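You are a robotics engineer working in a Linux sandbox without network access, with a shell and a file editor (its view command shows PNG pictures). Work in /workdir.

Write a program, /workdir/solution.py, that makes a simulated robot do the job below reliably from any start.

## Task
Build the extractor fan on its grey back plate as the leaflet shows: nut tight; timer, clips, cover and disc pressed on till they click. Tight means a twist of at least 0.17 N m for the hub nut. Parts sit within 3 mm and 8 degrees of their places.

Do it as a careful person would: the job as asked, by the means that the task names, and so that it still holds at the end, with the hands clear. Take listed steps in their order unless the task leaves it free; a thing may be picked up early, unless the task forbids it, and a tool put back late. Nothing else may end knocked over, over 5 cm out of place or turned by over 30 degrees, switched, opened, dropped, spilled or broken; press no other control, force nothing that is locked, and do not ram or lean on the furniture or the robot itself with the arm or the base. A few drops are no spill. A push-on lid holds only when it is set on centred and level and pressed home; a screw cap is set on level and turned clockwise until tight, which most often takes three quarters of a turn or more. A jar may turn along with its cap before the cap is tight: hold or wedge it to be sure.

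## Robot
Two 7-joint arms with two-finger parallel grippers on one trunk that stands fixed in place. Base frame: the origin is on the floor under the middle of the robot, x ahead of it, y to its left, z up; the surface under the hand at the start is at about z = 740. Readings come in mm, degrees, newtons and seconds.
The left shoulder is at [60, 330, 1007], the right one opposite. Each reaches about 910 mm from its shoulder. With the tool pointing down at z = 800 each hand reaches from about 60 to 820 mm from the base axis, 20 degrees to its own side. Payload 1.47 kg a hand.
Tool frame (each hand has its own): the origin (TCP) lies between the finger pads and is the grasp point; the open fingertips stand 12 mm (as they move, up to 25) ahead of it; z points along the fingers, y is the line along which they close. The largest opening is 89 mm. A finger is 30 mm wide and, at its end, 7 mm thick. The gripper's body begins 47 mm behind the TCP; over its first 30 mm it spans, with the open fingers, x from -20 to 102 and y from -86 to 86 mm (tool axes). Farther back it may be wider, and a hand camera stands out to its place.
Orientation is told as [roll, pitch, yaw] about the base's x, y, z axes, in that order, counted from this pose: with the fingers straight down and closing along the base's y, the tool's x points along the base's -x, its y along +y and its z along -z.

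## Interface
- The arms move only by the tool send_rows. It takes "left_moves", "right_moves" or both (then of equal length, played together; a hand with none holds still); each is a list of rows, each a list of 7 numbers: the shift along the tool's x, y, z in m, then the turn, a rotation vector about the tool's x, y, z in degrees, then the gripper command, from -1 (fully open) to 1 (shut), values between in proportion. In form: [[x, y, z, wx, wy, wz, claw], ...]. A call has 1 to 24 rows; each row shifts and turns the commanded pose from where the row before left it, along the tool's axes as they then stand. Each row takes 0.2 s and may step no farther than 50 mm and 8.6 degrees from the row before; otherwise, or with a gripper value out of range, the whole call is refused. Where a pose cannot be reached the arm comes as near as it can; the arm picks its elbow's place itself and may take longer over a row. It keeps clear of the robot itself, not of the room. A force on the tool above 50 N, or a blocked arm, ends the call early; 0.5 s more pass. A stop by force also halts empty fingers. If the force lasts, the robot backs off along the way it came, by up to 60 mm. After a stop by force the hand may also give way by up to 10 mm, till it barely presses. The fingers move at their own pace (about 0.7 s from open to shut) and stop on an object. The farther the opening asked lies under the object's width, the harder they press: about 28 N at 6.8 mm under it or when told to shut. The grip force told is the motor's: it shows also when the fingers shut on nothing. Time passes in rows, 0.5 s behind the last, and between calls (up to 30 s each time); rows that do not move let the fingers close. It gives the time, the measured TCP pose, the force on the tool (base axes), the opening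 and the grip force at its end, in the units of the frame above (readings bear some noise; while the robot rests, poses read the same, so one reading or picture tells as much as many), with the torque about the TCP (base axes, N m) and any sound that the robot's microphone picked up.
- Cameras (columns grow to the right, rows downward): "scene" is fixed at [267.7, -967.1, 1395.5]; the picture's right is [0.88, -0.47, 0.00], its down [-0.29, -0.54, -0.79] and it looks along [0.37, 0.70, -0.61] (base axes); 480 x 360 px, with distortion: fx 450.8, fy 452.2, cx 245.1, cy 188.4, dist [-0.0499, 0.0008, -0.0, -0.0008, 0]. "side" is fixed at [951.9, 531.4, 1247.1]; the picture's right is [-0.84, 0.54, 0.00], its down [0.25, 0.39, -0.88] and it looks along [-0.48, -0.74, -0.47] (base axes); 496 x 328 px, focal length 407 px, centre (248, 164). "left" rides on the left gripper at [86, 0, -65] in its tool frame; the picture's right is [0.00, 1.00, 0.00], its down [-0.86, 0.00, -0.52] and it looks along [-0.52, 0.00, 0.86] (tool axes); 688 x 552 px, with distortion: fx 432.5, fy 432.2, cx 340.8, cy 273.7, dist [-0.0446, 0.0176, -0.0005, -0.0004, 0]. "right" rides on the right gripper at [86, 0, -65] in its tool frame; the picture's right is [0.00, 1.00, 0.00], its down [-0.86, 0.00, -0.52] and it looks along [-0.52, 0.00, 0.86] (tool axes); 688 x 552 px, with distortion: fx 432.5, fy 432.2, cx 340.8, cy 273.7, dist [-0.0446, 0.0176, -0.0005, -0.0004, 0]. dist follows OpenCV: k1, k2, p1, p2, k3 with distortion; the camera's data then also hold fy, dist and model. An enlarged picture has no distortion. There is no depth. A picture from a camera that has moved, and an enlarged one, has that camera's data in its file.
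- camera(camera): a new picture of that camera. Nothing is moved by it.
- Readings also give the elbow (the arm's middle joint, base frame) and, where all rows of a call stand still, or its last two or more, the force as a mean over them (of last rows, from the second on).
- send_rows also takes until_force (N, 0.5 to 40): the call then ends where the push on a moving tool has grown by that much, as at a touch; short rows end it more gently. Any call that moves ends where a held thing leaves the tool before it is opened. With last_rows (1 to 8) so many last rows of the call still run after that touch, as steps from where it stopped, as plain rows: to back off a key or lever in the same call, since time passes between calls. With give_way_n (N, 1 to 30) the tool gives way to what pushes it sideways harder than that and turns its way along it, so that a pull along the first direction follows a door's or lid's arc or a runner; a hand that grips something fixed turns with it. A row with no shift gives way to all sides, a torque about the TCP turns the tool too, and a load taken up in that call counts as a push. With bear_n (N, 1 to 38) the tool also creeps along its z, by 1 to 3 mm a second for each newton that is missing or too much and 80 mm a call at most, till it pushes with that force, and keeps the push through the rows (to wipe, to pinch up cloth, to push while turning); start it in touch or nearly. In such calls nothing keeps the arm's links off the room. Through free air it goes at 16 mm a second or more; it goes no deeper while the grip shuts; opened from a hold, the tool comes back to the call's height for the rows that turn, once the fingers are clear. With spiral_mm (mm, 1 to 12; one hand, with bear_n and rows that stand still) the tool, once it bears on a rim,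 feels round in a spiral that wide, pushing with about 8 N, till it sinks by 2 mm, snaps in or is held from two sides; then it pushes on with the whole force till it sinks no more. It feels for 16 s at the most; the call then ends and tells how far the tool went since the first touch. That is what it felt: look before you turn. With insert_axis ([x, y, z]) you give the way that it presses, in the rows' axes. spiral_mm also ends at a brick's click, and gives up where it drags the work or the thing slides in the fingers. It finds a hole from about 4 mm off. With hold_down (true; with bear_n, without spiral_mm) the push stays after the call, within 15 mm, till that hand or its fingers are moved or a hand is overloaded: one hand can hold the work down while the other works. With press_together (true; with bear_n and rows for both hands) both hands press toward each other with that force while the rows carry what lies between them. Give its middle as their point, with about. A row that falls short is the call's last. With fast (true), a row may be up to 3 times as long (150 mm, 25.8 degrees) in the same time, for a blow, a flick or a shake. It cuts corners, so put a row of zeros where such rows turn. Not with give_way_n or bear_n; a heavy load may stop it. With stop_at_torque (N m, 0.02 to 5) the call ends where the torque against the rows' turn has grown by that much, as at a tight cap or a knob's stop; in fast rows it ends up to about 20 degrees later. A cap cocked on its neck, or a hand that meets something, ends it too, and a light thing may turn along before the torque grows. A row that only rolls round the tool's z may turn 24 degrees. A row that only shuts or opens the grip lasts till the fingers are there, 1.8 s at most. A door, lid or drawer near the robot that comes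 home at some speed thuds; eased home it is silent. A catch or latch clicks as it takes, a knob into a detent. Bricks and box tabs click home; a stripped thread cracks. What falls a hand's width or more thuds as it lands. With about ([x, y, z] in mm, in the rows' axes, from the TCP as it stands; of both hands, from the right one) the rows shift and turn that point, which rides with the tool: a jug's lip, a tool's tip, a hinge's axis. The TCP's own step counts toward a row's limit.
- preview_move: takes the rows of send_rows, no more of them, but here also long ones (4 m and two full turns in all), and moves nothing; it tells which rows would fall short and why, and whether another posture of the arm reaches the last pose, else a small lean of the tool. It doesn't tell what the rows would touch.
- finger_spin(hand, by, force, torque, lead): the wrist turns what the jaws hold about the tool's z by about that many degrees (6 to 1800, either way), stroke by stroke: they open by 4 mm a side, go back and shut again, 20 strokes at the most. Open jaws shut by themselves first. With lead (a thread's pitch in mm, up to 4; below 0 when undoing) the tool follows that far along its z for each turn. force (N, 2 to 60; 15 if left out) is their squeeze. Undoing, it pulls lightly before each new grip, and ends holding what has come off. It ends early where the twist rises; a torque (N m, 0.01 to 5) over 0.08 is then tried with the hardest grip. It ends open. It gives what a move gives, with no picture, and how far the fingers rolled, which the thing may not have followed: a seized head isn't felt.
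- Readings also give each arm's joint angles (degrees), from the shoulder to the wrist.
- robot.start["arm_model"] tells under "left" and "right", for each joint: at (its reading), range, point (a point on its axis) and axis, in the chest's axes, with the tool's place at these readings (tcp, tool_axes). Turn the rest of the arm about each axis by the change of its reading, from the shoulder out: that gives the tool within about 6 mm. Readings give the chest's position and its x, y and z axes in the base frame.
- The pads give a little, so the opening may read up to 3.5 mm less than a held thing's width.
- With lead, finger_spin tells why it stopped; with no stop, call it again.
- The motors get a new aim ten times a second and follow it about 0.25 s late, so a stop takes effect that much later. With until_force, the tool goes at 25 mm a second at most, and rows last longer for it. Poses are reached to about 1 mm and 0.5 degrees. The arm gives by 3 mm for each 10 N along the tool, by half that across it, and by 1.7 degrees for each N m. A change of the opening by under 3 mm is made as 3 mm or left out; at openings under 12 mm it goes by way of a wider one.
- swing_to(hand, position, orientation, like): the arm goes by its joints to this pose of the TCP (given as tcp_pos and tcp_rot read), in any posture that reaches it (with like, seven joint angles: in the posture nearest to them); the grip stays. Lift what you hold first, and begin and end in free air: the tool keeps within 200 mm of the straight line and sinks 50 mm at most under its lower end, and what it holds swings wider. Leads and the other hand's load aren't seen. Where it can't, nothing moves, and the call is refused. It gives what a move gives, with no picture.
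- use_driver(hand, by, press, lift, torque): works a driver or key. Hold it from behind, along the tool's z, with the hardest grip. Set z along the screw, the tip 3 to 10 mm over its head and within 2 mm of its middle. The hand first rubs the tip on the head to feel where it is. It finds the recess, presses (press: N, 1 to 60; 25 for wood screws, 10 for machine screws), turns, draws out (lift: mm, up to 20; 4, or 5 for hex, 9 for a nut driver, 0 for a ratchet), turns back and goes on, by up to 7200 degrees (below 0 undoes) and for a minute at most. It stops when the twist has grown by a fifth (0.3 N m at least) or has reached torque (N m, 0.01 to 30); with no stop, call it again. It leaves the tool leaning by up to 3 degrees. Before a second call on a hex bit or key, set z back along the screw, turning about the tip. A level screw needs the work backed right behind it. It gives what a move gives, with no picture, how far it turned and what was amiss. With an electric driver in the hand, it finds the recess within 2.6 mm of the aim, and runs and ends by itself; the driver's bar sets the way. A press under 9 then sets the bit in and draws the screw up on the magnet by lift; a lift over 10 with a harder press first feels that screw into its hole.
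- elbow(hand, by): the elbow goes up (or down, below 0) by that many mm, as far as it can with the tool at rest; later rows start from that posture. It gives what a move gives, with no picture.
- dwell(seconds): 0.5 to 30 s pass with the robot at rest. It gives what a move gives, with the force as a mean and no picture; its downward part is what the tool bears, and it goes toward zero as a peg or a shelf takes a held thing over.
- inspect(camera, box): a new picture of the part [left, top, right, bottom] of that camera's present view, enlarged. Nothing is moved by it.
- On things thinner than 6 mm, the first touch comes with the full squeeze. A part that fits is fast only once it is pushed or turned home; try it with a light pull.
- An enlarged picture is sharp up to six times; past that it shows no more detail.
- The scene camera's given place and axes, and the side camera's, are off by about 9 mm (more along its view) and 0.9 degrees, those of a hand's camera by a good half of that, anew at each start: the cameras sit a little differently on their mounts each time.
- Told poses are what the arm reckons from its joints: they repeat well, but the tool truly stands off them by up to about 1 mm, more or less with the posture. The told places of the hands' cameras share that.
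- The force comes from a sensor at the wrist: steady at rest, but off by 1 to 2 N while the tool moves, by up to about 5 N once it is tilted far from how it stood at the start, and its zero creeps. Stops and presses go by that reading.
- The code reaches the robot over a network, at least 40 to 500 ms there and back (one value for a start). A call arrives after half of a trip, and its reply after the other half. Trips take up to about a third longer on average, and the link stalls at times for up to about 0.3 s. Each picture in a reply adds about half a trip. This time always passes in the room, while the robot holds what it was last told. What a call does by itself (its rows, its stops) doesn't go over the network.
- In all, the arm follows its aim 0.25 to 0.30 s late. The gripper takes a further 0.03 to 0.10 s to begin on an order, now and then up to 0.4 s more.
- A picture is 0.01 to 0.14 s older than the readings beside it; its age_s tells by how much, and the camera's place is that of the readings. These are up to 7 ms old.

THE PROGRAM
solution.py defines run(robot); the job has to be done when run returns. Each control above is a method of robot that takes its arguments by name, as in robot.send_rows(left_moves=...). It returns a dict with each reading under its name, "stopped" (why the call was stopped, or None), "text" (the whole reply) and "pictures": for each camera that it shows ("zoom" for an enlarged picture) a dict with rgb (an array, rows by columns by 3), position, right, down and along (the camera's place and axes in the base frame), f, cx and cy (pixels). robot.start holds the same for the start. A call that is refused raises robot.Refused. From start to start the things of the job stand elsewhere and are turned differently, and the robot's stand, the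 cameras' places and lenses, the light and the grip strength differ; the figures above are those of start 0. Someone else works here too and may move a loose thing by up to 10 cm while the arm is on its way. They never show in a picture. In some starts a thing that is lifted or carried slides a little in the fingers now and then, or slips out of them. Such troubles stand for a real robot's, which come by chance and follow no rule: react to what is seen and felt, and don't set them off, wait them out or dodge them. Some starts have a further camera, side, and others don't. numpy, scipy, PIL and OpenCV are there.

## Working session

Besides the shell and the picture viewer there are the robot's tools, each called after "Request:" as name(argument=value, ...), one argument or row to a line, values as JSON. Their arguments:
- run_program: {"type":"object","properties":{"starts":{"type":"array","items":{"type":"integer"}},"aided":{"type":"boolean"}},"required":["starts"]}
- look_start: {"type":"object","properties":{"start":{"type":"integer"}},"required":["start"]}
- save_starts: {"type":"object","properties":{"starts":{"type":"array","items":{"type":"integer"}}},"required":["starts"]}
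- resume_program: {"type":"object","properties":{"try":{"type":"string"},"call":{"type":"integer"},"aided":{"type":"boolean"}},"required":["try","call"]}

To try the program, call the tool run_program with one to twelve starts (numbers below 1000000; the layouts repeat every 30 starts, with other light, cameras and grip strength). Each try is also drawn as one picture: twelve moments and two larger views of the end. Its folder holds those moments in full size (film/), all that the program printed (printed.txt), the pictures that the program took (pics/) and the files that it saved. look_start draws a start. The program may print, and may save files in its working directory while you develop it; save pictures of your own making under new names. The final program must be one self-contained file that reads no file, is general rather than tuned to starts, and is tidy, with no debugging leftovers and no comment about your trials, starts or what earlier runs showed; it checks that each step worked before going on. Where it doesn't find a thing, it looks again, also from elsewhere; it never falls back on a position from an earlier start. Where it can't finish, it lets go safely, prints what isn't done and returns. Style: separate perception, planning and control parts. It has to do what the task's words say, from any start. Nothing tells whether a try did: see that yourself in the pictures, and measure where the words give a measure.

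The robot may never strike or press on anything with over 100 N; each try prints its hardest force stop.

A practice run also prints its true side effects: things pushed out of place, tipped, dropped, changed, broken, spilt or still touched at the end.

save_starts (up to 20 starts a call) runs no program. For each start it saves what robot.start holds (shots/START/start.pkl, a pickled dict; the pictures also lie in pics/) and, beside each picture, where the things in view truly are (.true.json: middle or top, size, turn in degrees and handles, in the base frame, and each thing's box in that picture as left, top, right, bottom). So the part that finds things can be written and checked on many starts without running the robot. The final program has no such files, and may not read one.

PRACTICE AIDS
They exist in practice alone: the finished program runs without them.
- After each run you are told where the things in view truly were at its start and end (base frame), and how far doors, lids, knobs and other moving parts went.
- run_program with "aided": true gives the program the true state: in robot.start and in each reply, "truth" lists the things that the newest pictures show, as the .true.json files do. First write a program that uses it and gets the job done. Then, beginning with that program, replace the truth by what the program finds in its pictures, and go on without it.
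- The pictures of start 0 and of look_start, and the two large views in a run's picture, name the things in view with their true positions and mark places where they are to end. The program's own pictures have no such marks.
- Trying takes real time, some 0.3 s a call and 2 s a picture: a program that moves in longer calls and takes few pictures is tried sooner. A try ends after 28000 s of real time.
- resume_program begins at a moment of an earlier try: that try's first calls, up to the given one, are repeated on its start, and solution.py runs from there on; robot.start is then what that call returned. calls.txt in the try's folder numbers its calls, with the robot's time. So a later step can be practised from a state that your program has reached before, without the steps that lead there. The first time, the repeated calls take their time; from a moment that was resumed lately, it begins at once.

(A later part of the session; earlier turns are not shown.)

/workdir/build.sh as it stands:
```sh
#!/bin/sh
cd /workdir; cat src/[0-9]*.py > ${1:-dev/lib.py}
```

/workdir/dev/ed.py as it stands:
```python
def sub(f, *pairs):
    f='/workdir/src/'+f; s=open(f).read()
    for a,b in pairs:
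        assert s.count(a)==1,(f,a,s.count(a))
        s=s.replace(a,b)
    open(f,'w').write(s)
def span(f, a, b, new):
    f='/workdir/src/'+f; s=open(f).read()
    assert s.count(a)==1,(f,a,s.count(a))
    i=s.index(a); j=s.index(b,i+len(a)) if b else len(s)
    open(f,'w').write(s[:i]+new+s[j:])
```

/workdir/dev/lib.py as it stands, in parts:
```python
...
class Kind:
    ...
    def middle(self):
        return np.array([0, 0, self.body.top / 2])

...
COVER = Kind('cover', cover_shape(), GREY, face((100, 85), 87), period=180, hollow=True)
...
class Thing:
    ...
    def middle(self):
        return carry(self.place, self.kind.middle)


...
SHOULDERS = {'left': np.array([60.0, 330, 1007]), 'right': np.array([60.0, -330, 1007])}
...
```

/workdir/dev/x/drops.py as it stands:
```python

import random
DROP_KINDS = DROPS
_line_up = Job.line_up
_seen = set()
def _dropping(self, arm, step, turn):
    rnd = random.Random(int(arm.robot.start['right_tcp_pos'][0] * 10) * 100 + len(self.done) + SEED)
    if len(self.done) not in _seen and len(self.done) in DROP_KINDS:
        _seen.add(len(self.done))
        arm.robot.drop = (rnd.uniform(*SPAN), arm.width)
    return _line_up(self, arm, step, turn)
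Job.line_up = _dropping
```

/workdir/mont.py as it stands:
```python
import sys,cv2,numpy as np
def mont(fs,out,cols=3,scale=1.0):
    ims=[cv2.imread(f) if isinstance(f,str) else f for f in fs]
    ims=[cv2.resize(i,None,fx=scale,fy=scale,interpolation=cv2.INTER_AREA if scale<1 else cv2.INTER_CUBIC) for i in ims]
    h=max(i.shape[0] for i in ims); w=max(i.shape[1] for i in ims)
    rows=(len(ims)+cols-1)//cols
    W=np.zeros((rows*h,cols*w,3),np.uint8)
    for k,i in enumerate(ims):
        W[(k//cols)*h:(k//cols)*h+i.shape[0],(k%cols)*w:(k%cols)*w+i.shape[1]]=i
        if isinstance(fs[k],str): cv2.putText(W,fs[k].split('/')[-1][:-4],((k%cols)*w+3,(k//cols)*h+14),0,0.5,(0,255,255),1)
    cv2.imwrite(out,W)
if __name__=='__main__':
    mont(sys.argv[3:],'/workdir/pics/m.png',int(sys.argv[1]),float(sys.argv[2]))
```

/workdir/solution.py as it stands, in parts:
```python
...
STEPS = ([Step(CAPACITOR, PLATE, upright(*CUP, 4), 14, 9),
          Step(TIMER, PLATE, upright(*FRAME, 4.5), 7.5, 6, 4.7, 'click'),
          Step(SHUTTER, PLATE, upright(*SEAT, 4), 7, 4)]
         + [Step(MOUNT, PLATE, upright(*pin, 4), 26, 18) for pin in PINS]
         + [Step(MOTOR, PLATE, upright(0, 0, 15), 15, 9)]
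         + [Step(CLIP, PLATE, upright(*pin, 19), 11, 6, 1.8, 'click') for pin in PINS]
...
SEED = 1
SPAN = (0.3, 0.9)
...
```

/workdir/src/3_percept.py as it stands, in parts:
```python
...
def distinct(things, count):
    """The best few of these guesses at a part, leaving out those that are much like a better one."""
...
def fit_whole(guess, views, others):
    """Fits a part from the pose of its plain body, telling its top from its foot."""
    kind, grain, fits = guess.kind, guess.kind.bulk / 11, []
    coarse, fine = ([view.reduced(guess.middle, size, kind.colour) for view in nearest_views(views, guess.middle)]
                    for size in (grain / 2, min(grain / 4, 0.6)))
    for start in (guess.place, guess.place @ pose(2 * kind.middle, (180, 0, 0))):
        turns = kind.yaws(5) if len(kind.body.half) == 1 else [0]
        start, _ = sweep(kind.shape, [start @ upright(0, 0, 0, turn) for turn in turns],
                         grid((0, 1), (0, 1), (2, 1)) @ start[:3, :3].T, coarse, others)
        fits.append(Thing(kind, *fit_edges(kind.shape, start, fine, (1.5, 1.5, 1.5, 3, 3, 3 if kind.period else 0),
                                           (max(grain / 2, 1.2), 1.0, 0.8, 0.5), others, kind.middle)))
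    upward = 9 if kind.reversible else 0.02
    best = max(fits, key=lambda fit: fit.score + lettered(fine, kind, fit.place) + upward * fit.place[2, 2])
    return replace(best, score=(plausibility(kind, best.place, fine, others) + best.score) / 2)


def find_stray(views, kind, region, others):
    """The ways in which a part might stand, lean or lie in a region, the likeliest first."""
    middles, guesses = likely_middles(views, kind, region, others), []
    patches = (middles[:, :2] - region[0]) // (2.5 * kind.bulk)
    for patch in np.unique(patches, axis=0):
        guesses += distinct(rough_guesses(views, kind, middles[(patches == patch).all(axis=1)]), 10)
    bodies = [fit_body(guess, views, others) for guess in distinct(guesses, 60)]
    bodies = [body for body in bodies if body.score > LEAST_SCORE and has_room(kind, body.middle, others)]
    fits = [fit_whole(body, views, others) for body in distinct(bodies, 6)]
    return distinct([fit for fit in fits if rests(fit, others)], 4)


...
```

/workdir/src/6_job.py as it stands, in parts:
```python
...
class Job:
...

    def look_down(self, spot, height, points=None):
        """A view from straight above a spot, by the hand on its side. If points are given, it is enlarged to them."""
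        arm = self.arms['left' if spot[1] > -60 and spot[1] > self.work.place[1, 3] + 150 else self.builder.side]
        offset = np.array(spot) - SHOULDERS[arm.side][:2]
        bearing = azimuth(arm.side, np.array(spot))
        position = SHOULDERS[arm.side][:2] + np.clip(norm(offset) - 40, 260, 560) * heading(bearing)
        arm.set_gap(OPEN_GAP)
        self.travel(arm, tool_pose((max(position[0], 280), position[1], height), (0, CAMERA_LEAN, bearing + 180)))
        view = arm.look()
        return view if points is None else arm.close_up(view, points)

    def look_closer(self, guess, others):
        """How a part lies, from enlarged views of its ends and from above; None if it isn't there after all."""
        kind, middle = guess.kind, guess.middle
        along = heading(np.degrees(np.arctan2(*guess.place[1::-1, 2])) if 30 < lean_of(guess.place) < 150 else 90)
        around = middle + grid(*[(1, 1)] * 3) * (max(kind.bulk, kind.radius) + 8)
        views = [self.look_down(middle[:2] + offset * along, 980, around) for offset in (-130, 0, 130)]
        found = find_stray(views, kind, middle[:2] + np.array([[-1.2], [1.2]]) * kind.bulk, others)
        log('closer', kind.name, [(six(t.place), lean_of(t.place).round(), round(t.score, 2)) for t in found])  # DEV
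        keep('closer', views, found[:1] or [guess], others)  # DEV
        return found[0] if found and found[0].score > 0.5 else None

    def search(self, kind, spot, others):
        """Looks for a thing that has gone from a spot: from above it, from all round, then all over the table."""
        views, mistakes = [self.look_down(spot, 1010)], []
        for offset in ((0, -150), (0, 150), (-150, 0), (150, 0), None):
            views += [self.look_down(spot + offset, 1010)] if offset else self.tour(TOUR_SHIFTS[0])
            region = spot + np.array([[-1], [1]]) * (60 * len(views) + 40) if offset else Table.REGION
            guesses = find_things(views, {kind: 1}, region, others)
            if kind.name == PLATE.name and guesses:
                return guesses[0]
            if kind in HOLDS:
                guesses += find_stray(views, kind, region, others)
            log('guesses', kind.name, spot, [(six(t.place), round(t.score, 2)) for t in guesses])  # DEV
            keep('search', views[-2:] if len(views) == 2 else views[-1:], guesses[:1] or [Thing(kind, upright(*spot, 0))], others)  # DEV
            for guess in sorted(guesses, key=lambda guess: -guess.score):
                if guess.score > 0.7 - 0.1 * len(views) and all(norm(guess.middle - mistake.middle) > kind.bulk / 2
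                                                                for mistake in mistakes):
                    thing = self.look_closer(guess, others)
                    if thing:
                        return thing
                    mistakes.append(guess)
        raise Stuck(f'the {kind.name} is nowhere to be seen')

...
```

View /workdir/pics/m.png

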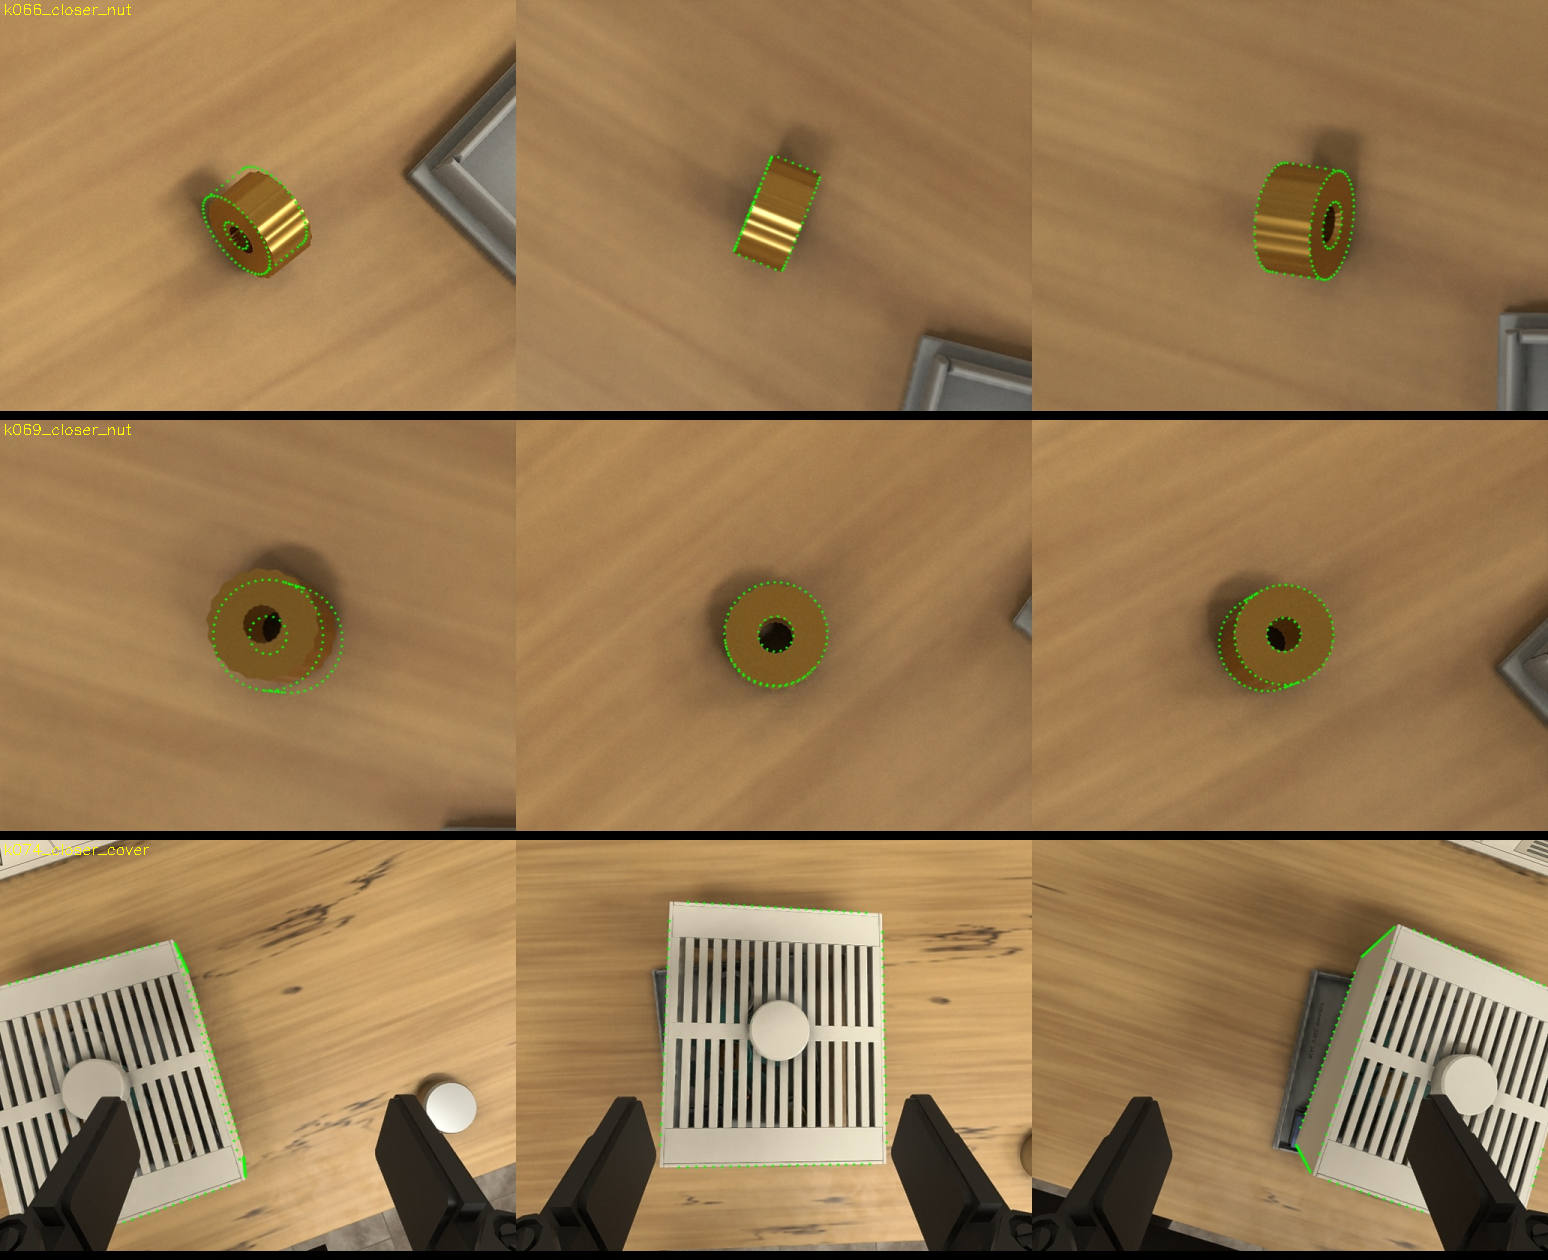

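```bash
cd /workdir; grep -n "closer nut" -B8 runs/042_start15/log.txt | cut -c1-120 | sed -n 10,20p; echo; grep -n "===== nut" -A22 runs/042_start14/log.txt | sed -n 24,50p | cut -c1-220
```

```text
--
571-   . 706.4 l [ 298.7  400.1 1059.9] [  0.2   0.1 179.9] F [ 0.7 -0.6  0. ] T 0.01 g 88.9 0.1 j [  2 -47 -12 139  -8 
572-   . 710.4 r [ 510.1 -200.5  979.9] [   0.    30.9 -164. ] F [ 0.   0.  -0.6] T -0.01 g 88.9 0.1 j [-69 -71  65 139 
573-   . 711.5 r [ 509.9 -200.8  980. ] [   0.   31. -164.] F [-0.1  0.2 -0.5] T -0.02 g 88.9 0.1 j [-69 -71  65 139  83
574-   . 715.8 r [ 299.8 -440.  1060.2] [  0.    0.4 179.8] F [-0.1  0.  -0.5] T 0.0 g 88.9 0.1 j [-85 -59  35 135  30  
575-   . 720.0 l [498.3 -19.5 979. ] [ -0.2  30.8 141.5] F [ 0.3 -0.5 -0.4] T 0.02 g 88.9 0.1 j [ 26   0  12 128   0  22
576-   . 721.2 l [498.2 -19.1 978.9] [ -0.2  30.8 141.5] F [ 0.4 -0.6 -0.3] T 0.03 g 88.9 0.1 j [ 26   0  12 128   0  22
577-   . 723.5 l [513.1  89.6 980.2] [  0.   31.  152.1] F [ 0.3 -0.6 -0.4] T 0.03 g 88.9 0.0 j [ 21  -9   7 138   3  21
578-   . 724.6 l [513.1  89.2 980.1] [ -0.1  31.  152. ] F [ 0.4 -0.6 -0.3] T 0.03 g 88.9 0.1 j [ 21  -9   7 138   3  21
579:closer nut [(array([548.57, -60.28, 739.43,  -0.85,  -1.43,  -0.04]), np.float64(2.0), np.float64(0.44))]
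--

--
507:===== nut
508-state 11 344
509-grasp nut 0.92 [   0.     -0.     29.1  -155.88  -90.     -0.  ] 120
510-   . 635.6 l [ 300.2  400.1 1060.8] [  -0.2    0.1 -179.9] F [ 0.  -0.3 -0.1] T 0.0 g 88.8 0.2 j [  9 -48 -16 138 -12  88  -2]
511-   . 639.6 r [ 281.4 -107.3  823.9] [  -0.2    0.  -119.7] F [ 0.3 -0.5  0. ] T 0.01 g 36.4 0.0 j [ 27 -16  19 159   9  36 -22]
512-   . 640.8 r [ 281.4 -107.3  823.9] [  -0.2    0.1 -119.8] F [ 0.3 -0.4  0. ] T 0.0 g 36.4 0.1 j [ 27 -16  19 159   9  36 -22]
513-refit nut [ 0.22 -0.05  0.08  0.    0.    0.  ] 0.76
514-keep 63 refit
515-   . 643.0 r [ 282.1 -107.9  795.2] [  -0.2    0.  -119.8] F [ 0.5 -0.3 -0.1] T 0.0 g 36.4 0.1 j [ 26 -10  20 160   7  29 -21]
516-   . 645.0 r [ 281.8 -108.2  769.2] [  -0.2    0.  -119.8] F [ 0.4 -0.4  0.1] T 0.0 g 36.4 0.1 j [ 25  -4  21 161   4  23 -18]
517-at grasp [ 0.02  0.18 -0.02  0.2   0.    0.2 ]
518-   . 646.5 r [ 281.6 -108.2  769.3] [   0.2    0.1 -119.3] F [ 0.2 -0.7  0.3] T 0.0 g 24.4 28.2 j [ 25  -4  21 161   3  22 -18]
519-   . 647.9 r [ 282.1 -107.8  794.7] [   0.3    0.2 -119.3] F [ 0.3 -0.6  0. ] T 0.0 g 22.4 1.1 j [ 26 -10  20 160   7  29 -20]
520-   . 649.6 r [ 281.8 -108.   794.4] [   0.3    0.1 -119.3] F [ 0.4 -0.6  0. ] T 0.0 g 0.0 22.8 j [ 26 -10  20 160   7  29 -20]
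521-TROUBLE the nut has slipped from the fingers
522-   . 653.0 r [ 280.3 -136.  1009.9] [   0.    30.8 -135.1] F [ 0.3 -0.5 -2.4] T 0.05 g 88.8 0.0 j [ 29 -68  10 167  18  51 -18]
523-   . 654.3 r [ 280.2 -135.9 1009.8] [   0.    30.8 -135.1] F [ 0.3 -0.3 -2.1] T 0.03 g 88.8 0.1 j [ 29 -68  10 167  18  51 -18]
524-   . 656.8 r [ 307.5 -249.4 1009.8] [   0.    31.1 -162. ] F [ 1.3 -0.9 -1.5] T 0.1 g 88.8 0.0 j [  9 -79   7 170  11  58  -9]
525-   . 658.0 r [ 307.6 -249.1 1009.9] [   0.    31.1 -161.9] F [ 1.3 -0.8 -1.4] T 0.09 g 88.8 0.1 j [ 10 -79   7 170  11  58  -9]
526-guesses nut [ 281.95 -108.  ] [(array([ 278.86, -105.7 ,  740.16,    0.  ,    0.  ,    0.  ]), np.float64(0.73)), (array([ 281.41, -108.05,  742.86,   -6.8 ,  -10.31,   -2.56]), np.float64(0.52)), (array([ 273.36, -1
527-keep 64 search
528-   . 665.2 r [ 298.7 -227.3  980.5] [   0.1   31.  -156.7] F [ 1.1 -1.  -1.3] T 0.11 g 88.8 0.1 j [ 14 -81   9 176  14  55 -10]
529-   . 666.5 r [ 298.8 -227.4  980.6] [   0.1   31.  -156.8] F [ 1.1 -1.1 -1.3] T 0.11 g 88.8 0.1 j [ 14 -81   9 176  14  55 -10]
--
537:===== nut
538-state 11 373
```

```bash
cd /workdir; cat > /tmp/e.py <<'E'
import sys; sys.path.insert(0,'dev')
from ed import *
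sub('6_job.py',
('''    def look_down(self, spot, height, points=None):
        """A view from straight above a spot, by the hand on its side. If points are given, it is enlarged to them."""
        arm = self.arms['left' if spot[1] > -60 and spot[1] > self.work.place[1, 3] + 150 else self.builder.side]
        offset''','''    def looker(self, spot):
        """The arm to look at a spot with: the builder, unless the spot lies well over on the other's side."""
        nearest = min(SHOULDERS, key=lambda side: norm(spot - SHOULDERS[side][:2]) - 120 * (side == self.builder.side))
        return self.arms[nearest]

    def look_down(self, arm, spot, height, points=None):
        """A view from straight above a spot. If points are given, it is enlarged to them."""
        offset'''),
("views = [self.look_down(middle[:2] + offset * along, 980, around) for offset in (-130, 0, 130)]",
 "arm = self.looker(middle[:2])\n        views = [self.look_down(arm, middle[:2] + offset * along, 980, around) for offset in (-130, 0, 130)]"),
("views, mistakes = [self.look_down(spot, 1010)], []","arm, mistakes = self.looker(spot), []\n        views = [self.look_down(arm, spot, 1010)]"),
("[self.look_down(spot + offset, 1010)]","[self.look_down(arm, spot + offset, 1010)]"))
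sub('3_percept.py',("upward = 9 if kind.reversible else 0.02","upward = 9 if kind.reversible or kind is COVER else 0.02"))
E
python3 /tmp/e.py; ./build.sh; cat dev/d21.py; cd dev; python3 d21.py 042_start14/k074; cat ../resume.sh; ls ../runs/042_start1[45]/s_1[0-3]*
```

```text
from d15 import *
def table_of(run):
    st=pickle.load(open(glob.glob(f'../runs/{run}/s_0_*.pkl')[0],'rb')); table=Table.__new__(Table); table.room=st['room'].astype(float); return table
def plan(f):
    V,T,O=load(f'../runs/{f}.pkl'); table=table_of(f.split('/')[0]); t0=time.time()
    G=rescue_grasps(T[0],O,['right','left']); print(len(G),len(handy_spots('right',T[0],O,table)))
    for g,l in G[:4]: print(g.side,round(g.cost,1),g.width,g.spare,six(inv(g.grip)).round(),np.round(l,1))
    g,l=plan_rescue(T[0],'right',O,table)
    if g: print(round(time.time()-t0,1),g.side,round(g.cost,1),six(l).round(),lean_of(l).round(),(180-lean_of(l@g.grip)).round())
    return T[0],O,table
if __name__=='__main__':
    for f in sys.argv[1:]: plan(f)
0 33
#!/bin/sh
# resume.sh RUN TAG [experiment.py]: solution.py that goes on from a saved state
cd /workdir; ./build.sh solution.py
python3 - "$1" "$2" <<'P'
import sys,base64,zlib,pickle
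b=open(f'runs/{sys.argv[1]}/s_{sys.argv[2]}.pkl','rb').read()
open('solution.py','a').write('\nRESUME = %r\n'%base64.b64encode(zlib.compress(b)).decode())
print('call',pickle.loads(b)['n'])
P
[ -n "$3" ] && cat "$3" >> solution.py
true
../runs/042_start14/s_10_264.pkl
../runs/042_start14/s_10_295.pkl
../runs/042_start14/s_11_315.pkl
../runs/042_start14/s_11_344.pkl
../runs/042_start14/s_11_373.pkl
../runs/042_start14/s_12_468.pkl
../runs/042_start15/s_10_258.pkl
../runs/042_start15/s_10_267.pkl
../runs/042_start15/s_10_292.pkl
../runs/042_start15/s_10_325.pkl
../runs/042_start15/s_11_344.pkl
```

```bash
cd /workdir; sed -i 's/- 120 \* (side == self.builder.side)/- 60 * (side == self.builder.side)/' src/6_job.py; cat > rdrop.sh <<'E'
#!/bin/sh
# rdrop.sh RUN TAG STEPS SEED SPAN: resume with drops
cd /workdir; ./resume.sh $1 $2; printf '\nDROPS = %s\nSEED = %s\nSPAN = %s\n' "$3" "$4" "$5" >> solution.py; cat dev/x/drops.py >> solution.py
E
chmod +x rdrop.sh; ./rdrop.sh 042_start14 12_468 "(12,13)" 1 "(0.5, 0.9)"
```

```text
call 468
```

Request:
resume_program(
  try="042_start14",
  call=468,
)

```text
start 14: the program ran to its end; ended at 1080 s after 75 calls; force stops 0; side effects: none; picture: runs/043_start14/film.png
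truly, at the start (base frame, mm): fan back plate middle [432.0, -306.0, 755.0], turned -175.0 degrees; motor mount middle [313.0, -450.0, 745.0], turned 56.0 degrees; motor mount middle [339.0, -178.0, 745.0], turned -157.0 degrees; motor mount middle [425.0, -83.0, 745.0], turned 117.0 degrees; fan motor middle [613.0, -148.0, 773.0], turned 171.0 degrees; impeller middle [573.0, 132.0, 753.0], turned 44.0 degrees; draught shutter middle [450.0, -161.0, 750.0], turned -165.0 degrees; capacitor middle [433.0, 138.0, 760.0], turned -31.0 degrees; push clip middle [610.0, 10.0, 747.0], turned 101.0 degrees; push clip middle [534.0, -151.0, 747.0], turned 27.0 degrees; push clip middle [333.0, -83.0, 747.0], turned -1.0 degrees; hub nut middle [284.0, -107.0, 746.0], turned -35.0 degrees; timer module middle [409.0, -33.0, 752.0], turned 91.0 degrees; grille cover middle [489.0, -601.0, 791.0], turned -121.0 degrees; trim disc middle [305.0, -636.0, 749.0], turned 164.0 degrees; leaflet middle [795.0, -297.0, 873.0], turned -92.0 degrees
truly, at the end (base frame, mm): fan back plate middle [431.0, -306.0, 755.0], turned -176.0 degrees; motor mount middle [454.0, -339.0, 749.0], turned 93.0 degrees; motor mount middle [391.0, -309.0, 749.0], turned 102.0 degrees; fan motor middle [421.0, -306.0, 788.0], turned -177.0 degrees; impeller middle [432.0, -306.0, 796.0], turned 11.0 degrees; draught shutter middle [493.0, -301.0, 754.0], turned -177.0 degrees; capacitor middle [366.0, -361.0, 764.0], turned -74.0 degrees; push clip middle [391.0, -309.0, 766.0], turned 1.0 degrees; push clip middle [454.0, -339.0, 766.0], turned -101.0 degrees; hub nut middle [431.0, -306.0, 816.0], turned -89.0 degrees; timer module middle [358.0, -266.0, 756.0], turned -176.0 degrees; grille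 cover middle [489.0, -466.0, 798.0], turned -65.0 degrees; trim disc middle [305.0, -636.0, 749.0], turned 164.0 degrees
Stopped: the cover is nowhere to be seen.
Not done: cover, disc
```

```bash
cd /workdir; ./rec.sh 043 | cut -c1-1300; ls runs/043_start14 | grep jpg | tr '\n' ' '; python3 mont.py 2 0.55 $(ls runs/043_start14/k*jpg | sed -n 3,6p)
```

```text
## /workdir/runs/043_start14 Stopped: the cover is nowhere to be seen. Not done: cover, disc 
 |cover@857
  DROP !!slip!! g[(490,-466,741,0.36),(488,-461,747,0.86)] C[(489,-460,748,L4,0.21),(476,-492,819,L42,0.13)]k4 g[(490,-466,741,0.34),(488,-461,747,0.83)] g[(490,-466,741,0.33),(488,-461,747,0.84)] g[(488,-461,747,0.86),(512,-437,817,0.22)] g[(489,-466,742,0.33),(488,-461,747,0.86)] end@1079
k001_refit_plate.jpg k002_refit_cover.jpg k003_search_cover.jpg k004_closer_cover.jpg k005_search_cover.jpg k006_search_cover.jpg k007_search_cover.jpg k008_search_cover.jpg 
```

View /workdir/pics/m.png

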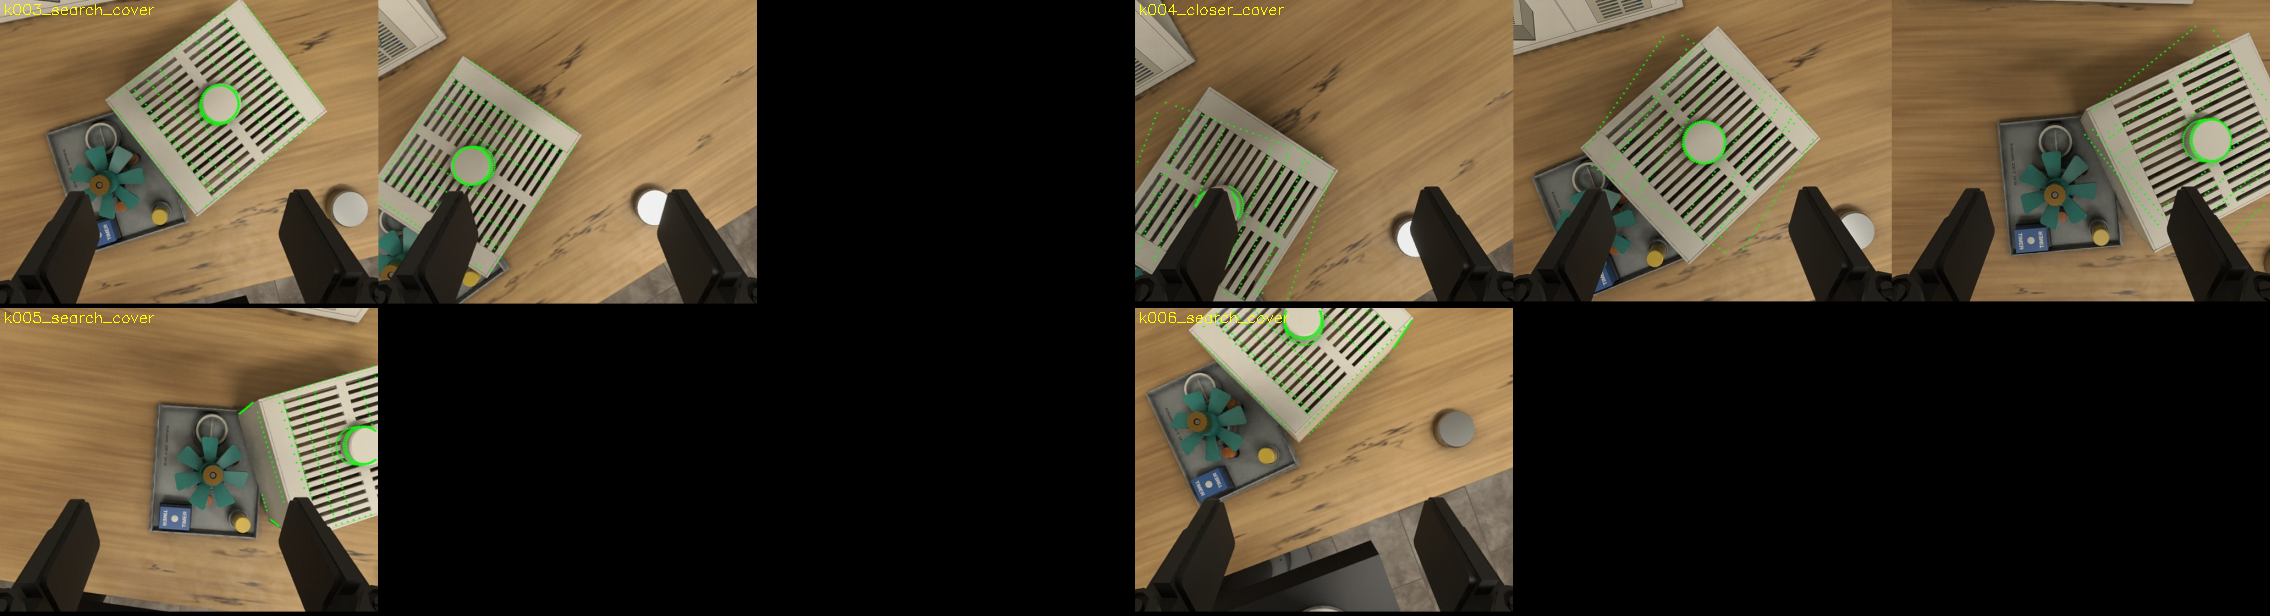

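```bash
cd /workdir; cat > /tmp/e.py <<'E'
import sys; sys.path.insert(0,'dev')
from ed import *
sub('3_percept.py',
('def find_stray(views, kind, region, others):','def find_stray(views, kind, region, others, hints=()):'),
('for guess in distinct(guesses, 60)]','for guess in [*hints, *distinct(guesses, 60)]]'))
sub('6_job.py',
('''        arm = self.looker(middle[:2])
        views = [self.look_down(arm, middle[:2] + offset * along, 980, around) for offset in (-130, 0, 130)]
        found = find_stray(views, kind, middle[:2] + np.array([[-1.2], [1.2]]) * kind.bulk, others)''',
'''        arm, height = self.looker(middle[:2]), max(980, middle[2] + 1.8 * kind.bulk)
        views = [self.look_down(arm, middle[:2] + offset * along, height, around) for offset in (-130, 0, 130)]
        found = find_stray(views, kind, middle[:2] + np.array([[-1.2], [1.2]]) * kind.bulk, others, [guess])'''))
E
python3 /tmp/e.py; ./build.sh; ./rdrop.sh 042_start14 12_468 "(12,13)" 1 "(0.5, 0.9)"
```

```text
call 468
```

Request:
resume_program(
  try="042_start14",
  call=468,
)

```text
start 14: the program ran to its end; ended at 1131 s after 146 calls; force stops 0; side effects: none; picture: runs/044_start14/film.png
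truly, at the start (base frame, mm): fan back plate middle [432.0, -306.0, 755.0], turned -175.0 degrees; motor mount middle [313.0, -450.0, 745.0], turned 56.0 degrees; motor mount middle [339.0, -178.0, 745.0], turned -157.0 degrees; motor mount middle [425.0, -83.0, 745.0], turned 117.0 degrees; fan motor middle [613.0, -148.0, 773.0], turned 171.0 degrees; impeller middle [573.0, 132.0, 753.0], turned 44.0 degrees; draught shutter middle [450.0, -161.0, 750.0], turned -165.0 degrees; capacitor middle [433.0, 138.0, 760.0], turned -31.0 degrees; push clip middle [610.0, 10.0, 747.0], turned 101.0 degrees; push clip middle [534.0, -151.0, 747.0], turned 27.0 degrees; push clip middle [333.0, -83.0, 747.0], turned -1.0 degrees; hub nut middle [284.0, -107.0, 746.0], turned -35.0 degrees; timer module middle [409.0, -33.0, 752.0], turned 91.0 degrees; grille cover middle [489.0, -601.0, 791.0], turned -121.0 degrees; trim disc middle [305.0, -636.0, 749.0], turned 164.0 degrees; leaflet middle [795.0, -297.0, 873.0], turned -92.0 degrees
truly, at the end (base frame, mm): fan back plate middle [431.0, -306.0, 755.0], turned -176.0 degrees; motor mount middle [391.0, -309.0, 749.0], turned 102.0 degrees; fan motor middle [421.0, -306.0, 788.0], turned -177.0 degrees; impeller middle [432.0, -306.0, 796.0], turned 11.0 degrees; draught shutter middle [493.0, -301.0, 754.0], turned -177.0 degrees; capacitor middle [366.0, -361.0, 764.0], turned -74.0 degrees; push clip middle [391.0, -309.0, 766.0], turned 1.0 degrees; hub nut middle [431.0, -306.0, 816.0], turned -89.0 degrees; timer module middle [358.0, -266.0, 756.0], turned -176.0 degrees; grille cover middle [431.0, -306.0, 795.0], turned 4.0 degrees; trim disc middle [431.0, -306.0, 840.0], turned -175.0 degrees
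```

```bash
cd /workdir; ./rec.sh 044 | cut -c1-1300
```

```text
## /workdir/runs/044_start14 
 |cover@857
  DROP !!slip!! g[(490,-456,740,0.38),(487,-451,746,0.84)] C[(488,-451,746,L4,0.82),(473,-448,846,L76,0.21)]k4 R(right c0.5 w44 s12 lean3 pitch0) g[(475,-35,740,0.77),(475,-35,740,0.86)] C[(475,-35,740,L0,0.83),(490,-63,797,L37,0.2)]k6 |cover@971 |disc@1034
  DROP !!slip!! g[(301,-636,740,0.58),(222,-556,762,0.57)] C[(300,-636,739,L0,0.74),(301,-638,755,L31,0.22)]k14 |disc@1084 end@1130
```

```bash
cd /workdir; ./build.sh solution.py; cp -r src src_044
```

```text
(no output)
```

Request:
run_program(
  starts=[16,17,19,20,21,22],
)

```text
start 16: the program ran to its end; ended at 939 s after 461 calls; force stops 0; side effects: none; picture: runs/045_start16/film.png
truly, at the start (base frame, mm): fan back plate middle [445.0, -183.0, 755.0], turned -81.0 degrees; motor mount middle [455.0, 255.0, 745.0], turned 133.0 degrees; motor mount middle [256.0, -155.0, 745.0], turned 53.0 degrees; motor mount middle [307.0, -46.0, 745.0], turned 97.0 degrees; fan motor middle [576.0, 18.0, 773.0], turned -146.0 degrees; impeller middle [432.0, 45.0, 753.0], turned 57.0 degrees; draught shutter middle [314.0, 12.0, 750.0], turned -25.0 degrees; capacitor middle [284.0, 222.0, 760.0], turned 15.0 degrees; push clip middle [439.0, 153.0, 747.0], turned 11.0 degrees; push clip middle [235.0, -108.0, 747.0], turned 22.0 degrees; push clip middle [276.0, 105.0, 747.0], turned -96.0 degrees; hub nut middle [560.0, 205.0, 746.0], turned -90.0 degrees; timer module middle [371.0, 348.0, 752.0], turned -99.0 degrees; grille cover middle [499.0, -449.0, 791.0], turned -66.0 degrees; trim disc middle [629.0, -159.0, 749.0], turned 143.0 degrees
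truly, at the end (base frame, mm): fan back plate middle [442.0, -184.0, 755.0], turned -81.0 degrees; motor mount middle [404.0, -169.0, 749.0], turned 108.0 degrees; motor mount middle [448.0, -224.0, 749.0], turned 33.0 degrees; motor mount middle [473.0, -159.0, 749.0], turned 31.0 degrees; fan motor middle [443.0, -194.0, 788.0], turned -82.0 degrees; impeller middle [443.0, -184.0, 796.0], turned 19.0 degrees; draught shutter middle [432.0, -122.0, 754.0], turned -81.0 degrees; capacitor middle [502.0, -244.0, 764.0], turned -51.0 degrees; push clip middle [404.0, -170.0, 766.0], turned -70.0 degrees; push clip middle [448.0, -223.0, 766.0], turned 76.0 degrees; push clip middle [473.0, -159.0, 766.0], turned -117.0 degrees; hub nut middle [442.0, -184.0, 816.0], turned -130.0 degrees; timer module middle [409.0, -260.0, 756.0], turned 99.0 degrees; grille cover middle [442.0, -184.0, 795.0], turned -81.0 degrees; trim disc middle [442.0, -184.0, 840.0], turned 107.0 degrees

start 17: the program ran to its end; ended at 806 s after 485 calls; force stops 0; side effects: none; picture: runs/045_start17/film.png
truly, at the start (base frame, mm): fan back plate middle [403.0, -164.0, 755.0], turned 93.0 degrees; motor mount middle [364.0, 247.0, 745.0], turned 14.0 degrees; motor mount middle [556.0, -161.0, 745.0], turned -145.0 degrees; motor mount middle [554.0, 64.0, 745.0], turned 155.0 degrees; fan motor middle [582.0, -82.0, 773.0], turned -101.0 degrees; impeller middle [536.0, 290.0, 753.0], turned 44.0 degrees; draught shutter middle [279.0, -10.0, 750.0], turned 132.0 degrees; capacitor middle [430.0, 303.0, 760.0], turned -54.0 degrees; push clip middle [277.0, -121.0, 747.0], turned -80.0 degrees; push clip middle [253.0, 197.0, 747.0], turned 144.0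 degrees; push clip middle [550.0, -9.0, 747.0], turned 26.0 degrees; hub nut middle [320.0, 185.0, 746.0], turned -80.0 degrees; timer module middle [363.0, 12.0, 752.0], turned 20.0 degrees; grille cover middle [553.0, -430.0, 791.0], turned -7.0 degrees; trim disc middle [374.0, -425.0, 749.0], turned -70.0 degrees; leaflet middle [784.0, -82.0, 873.0], turned -88.0 degrees
truly, at the end (base frame, mm): fan back plate middle [402.0, -164.0, 755.0], turned 92.0 degrees; motor mount middle [402.0, -124.0, 749.0], turned -141.0 degrees; motor mount middle [368.0, -185.0, 749.0], turned 72.0 degrees; fan motor middle [411.0, -169.0, 788.0], turned -30.0 degrees; impeller middle [403.0, -164.0, 796.0], turned -3.0 degrees; draught shutter middle [405.0, -225.0, 754.0], turned 92.0 degrees; capacitor middle [350.0, -98.0, 764.0], turned -97.0 degrees; push clip middle [401.0, -124.0, 766.0], turned -18.0 degrees; push clip middle [438.0, -183.0, 766.0], turned 41.0 degrees; push clip middle [368.0, -185.0, 766.0], turned 12.0 degrees; hub nut middle [402.0, -164.0, 816.0], turned -119.0 degrees; timer module middle [445.0, -93.0, 756.0], turned -88.0 degrees; grille cover middle [402.0, -164.0, 795.0], turned 92.0 degrees; trim disc middle [402.0, -164.0, 840.0], turned -23.0 degrees

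start 19: the program ran to its end; ended at 802 s after 458 calls; force stops 1, the hardest at 50 N; side effects: none; picture: runs/045_start19/film.png
truly, at the start (base frame, mm): fan back plate middle [382.0, -211.0, 755.0], turned -151.0 degrees; motor mount middle [433.0, -17.0, 745.0], turned -86.0 degrees; motor mount middle [541.0, -55.0, 745.0], turned 130.0 degrees; motor mount middle [448.0, 43.0, 745.0], turned 75.0 degrees; fan motor middle [640.0, 14.0, 773.0], turned 11.0 degrees; impeller middle [611.0, 216.0, 753.0], turned 48.0 degrees; draught shutter middle [377.0, 88.0, 750.0], turned 9.0 degrees; capacitor middle [491.0, 136.0, 760.0], turned 93.0 degrees; push clip middle [319.0, 216.0, 747.0], turned 90.0 degrees; push clip middle [585.0, -78.0, 747.0], turned 112.0 degrees; push clip middle [257.0, -9.0, 747.0], turned 90.0 degrees; hub nut middle [486.0, 289.0, 746.0], turned -164.0 degrees; timer module middle [353.0, 295.0, 752.0], turned 176.0 degrees; grille cover middle [497.0, -510.0, 791.0], turned -166.0 degrees; trim disc middle [611.0, -143.0, 749.0], turned 78.0 degrees
truly, at the end (base frame, mm): fan back plate middle [381.0, -212.0, 755.0], turned -152.0 degrees; fan motor middle [390.0, -217.0, 788.0], turned -33.0 degrees; impeller middle [381.0, -212.0, 796.0], turned 14.0 degrees; draught shutter middle [436.0, -182.0, 754.0], turned 29.0 degrees; capacitor middle [344.0, -288.0, 764.0], turned 60.0 degrees; push clip middle [382.0, -172.0, 766.0], turned 118.0 degrees; push clip middle [346.0, -231.0, 766.0], turned 58.0 degrees; hub nut middle [381.0, -212.0, 816.0], turned 142.0 degrees; timer module middle [298.0, -206.0, 756.0], turned 28.0 degrees; grille cover middle [381.0, -212.0, 795.0], turned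 -152.0 degrees; trim disc middle [381.0, -212.0, 840.0], turned 47.0 degrees

start 20: the program ran to its end; ended at 702 s after 291 calls; force stops 0; side effects: none; picture: runs/045_start20/film.png
truly, at the start (base frame, mm): fan back plate middle [526.0, -165.0, 755.0], turned -13.0 degrees; motor mount middle [377.0, 116.0, 745.0], turned 18.0 degrees; motor mount middle [329.0, 244.0, 745.0], turned 45.0 degrees; fan motor middle [573.0, 98.0, 773.0], turned 18.0 degrees; impeller middle [676.0, 248.0, 753.0], turned 162.0 degrees; draught shutter middle [484.0, 287.0, 750.0], turned 103.0 degrees; capacitor middle [341.0, 187.0, 760.0], turned -45.0 degrees; push clip middle [268.0, -15.0, 747.0], turned 138.0 degrees; push clip middle [392.0, 401.0, 747.0], turned -150.0 degrees; push clip middle [411.0, 14.0, 747.0], turned 63.0 degrees; hub nut middle [321.0, 73.0, 746.0], turned 72.0 degrees; timer module middle [339.0, -58.0, 752.0], turned 23.0 degrees; grille cover middle [397.0, -393.0, 791.0], turned -2.0 degrees; trim disc middle [329.0, -250.0, 749.0], turned -96.0 degrees; leaflet middle [780.0, -168.0, 873.0], turned -96.0 degrees
truly, at the end (base frame, mm): fan back plate middle [527.0, -163.0, 755.0], turned -13.0 degrees; motor mount middle [256.0, 343.0, 745.0], turned -135.0 degrees; motor mount middle [565.0, -172.0, 749.0], turned 6.0 degrees; motor mount middle [515.0, -125.0, 749.0], turned 16.0 degrees; fan motor middle [573.0, 98.0, 773.0], turned 18.0 degrees; impeller middle [676.0, 248.0, 753.0], turned 162.0 degrees; draught shutter middle [467.0, -149.0, 754.0], turned -12.0 degrees; capacitor middle [604.0, -129.0, 764.0], turned -74.0 degrees; push clip middle [268.0, -15.0, 747.0], turned 138.0 degrees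; push clip middle [392.0, 401.0, 747.0], turned -150.0 degrees; push clip middle [411.0, 14.0, 747.0], turned 63.0 degrees; hub nut middle [321.0, 73.0, 746.0], turned 72.0 degrees; timer module middle [585.0, -222.0, 757.0], turned -13.0 degrees; grille cover middle [397.0, -393.0, 791.0], turned -2.0 degrees; trim disc middle [329.0, -250.0, 749.0], turned -96.0 degrees
Stopped: the right hand did not get there: None.
Not done: mount, motor, clip, clip, clip, impeller, nut, cover, disc

start 21: the program ran to its end; ended at 1570 s after 881 calls; force stops 0; side effects: none; picture: runs/045_start21/film.png
truly, at the start (base frame, mm): fan back plate middle [614.0, -234.0, 755.0], turned 130.0 degrees; motor mount middle [485.0, 320.0, 745.0], turned 177.0 degrees; motor mount middle [510.0, 241.0, 745.0], turned 106.0 degrees; motor mount middle [583.0, -39.0, 745.0], turned 83.0 degrees; fan motor middle [407.0, -182.0, 773.0], turned 65.0 degrees; impeller middle [675.0, 113.0, 753.0], turned 126.0 degrees; draught shutter middle [505.0, 51.0, 750.0], turned 73.0 degrees; capacitor middle [367.0, 52.0, 760.0], turned 89.0 degrees; push clip middle [562.0, 213.0, 747.0], turned -22.0 degrees; push clip middle [407.0, 19.0, 747.0], turned 134.0 degrees; push clip middle [652.0, -75.0, 747.0], turned 121.0 degrees; hub nut middle [628.0, 268.0, 746.0], turned 95.0 degrees; timer module middle [424.0, -47.0, 752.0], turned -41.0 degrees; grille cover middle [601.0, -526.0, 791.0], turned -168.0 degrees; trim disc middle [398.0, -365.0, 749.0], turned 71.0 degrees; leaflet middle [861.0, -209.0, 873.0], turned -89.0 degrees
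truly, at the end (base frame, mm): fan back plate middle [608.0, -231.0, 755.0], turned 131.0 degrees; motor mount middle [583.0, -201.0, 749.0], turned 165.0 degrees; fan motor middle [618.0, -229.0, 788.0], turned 9.0 degrees; impeller middle [609.0, -230.0, 796.0], turned 75.0 degrees; draught shutter middle [648.0, -278.0, 754.0], turned -49.0 degrees; capacitor middle [526.0, -211.0, 764.0], turned 59.0 degrees; push clip middle [595.0, -269.0, 766.0], turned 143.0 degrees; push clip middle [582.0, -200.0, 766.0], turned 26.0 degrees; hub nut middle [608.0, -231.0, 816.0], turned 28.0 degrees; timer module middle [597.0, -148.0, 756.0], turned -49.0 degrees; grille cover middle [608.0, -231.0, 795.0], turned -49.0 degrees; trim disc middle [608.0, -231.0, 840.0], turned 74.0 degrees

start 22: the program ran to its end; ended at 772 s after 467 calls; force stops 0; side effects: none; picture: runs/045_start22/film.png
truly, at the start (base frame, mm): fan back plate middle [442.0, -161.0, 755.0], turned 92.0 degrees; motor mount middle [317.0, 57.0, 745.0], turned 135.0 degrees; motor mount middle [609.0, -69.0, 745.0], turned 95.0 degrees; motor mount middle [586.0, -24.0, 745.0], turned 156.0 degrees; fan motor middle [626.0, 83.0, 773.0], turned -109.0 degrees; impeller middle [524.0, 231.0, 753.0], turned -58.0 degrees; draught shutter middle [749.0, 146.0, 750.0], turned 30.0 degrees; capacitor middle [406.0, 172.0, 760.0], turned -174.0 degrees; push clip middle [596.0, -120.0, 747.0], turned 178.0 degrees; push clip middle [339.0, 205.0, 747.0], turned 104.0 degrees; push clip middle [428.0, 16.0, 747.0], turned 160.0 degrees; hub nut middle [384.0, 73.0, 746.0], turned 54.0 degrees; timer module middle [517.0, -6.0, 752.0], turned 107.0 degrees; grille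 cover middle [628.0, -385.0, 791.0], turned -88.0 degrees; trim disc middle [304.0, -115.0, 749.0], turned 167.0 degrees; leaflet middle [849.0, -178.0, 873.0], turned -95.0 degrees
truly, at the end (base frame, mm): fan back plate middle [437.0, -160.0, 755.0], turned 92.0 degrees; motor mount middle [473.0, -179.0, 749.0], turned 135.0 degrees; motor mount middle [437.0, -120.0, 749.0], turned 98.0 degrees; motor mount middle [403.0, -181.0, 749.0], turned 84.0 degrees; fan motor middle [437.0, -150.0, 788.0], turned 90.0 degrees; impeller middle [437.0, -160.0, 796.0], turned -103.0 degrees; draught shutter middle [439.0, -221.0, 754.0], turned 92.0 degrees; capacitor middle [385.0, -93.0, 764.0], turned 159.0 degrees; push clip middle [436.0, -120.0, 766.0], turned -106.0 degrees; push clip middle [472.0, -179.0, 766.0], turned 16.0 degrees; push clip middle [403.0, -181.0, 766.0], turned 132.0 degrees; hub nut middle [437.0, -160.0, 816.0], turned 7.0 degrees; timer module middle [480.0, -88.0, 756.0], turned 92.0 degrees; grille cover middle [437.0, -160.0, 795.0], turned -88.0 degrees; trim disc middle [437.0, -160.0, 840.0], turned 34.0 degrees
```

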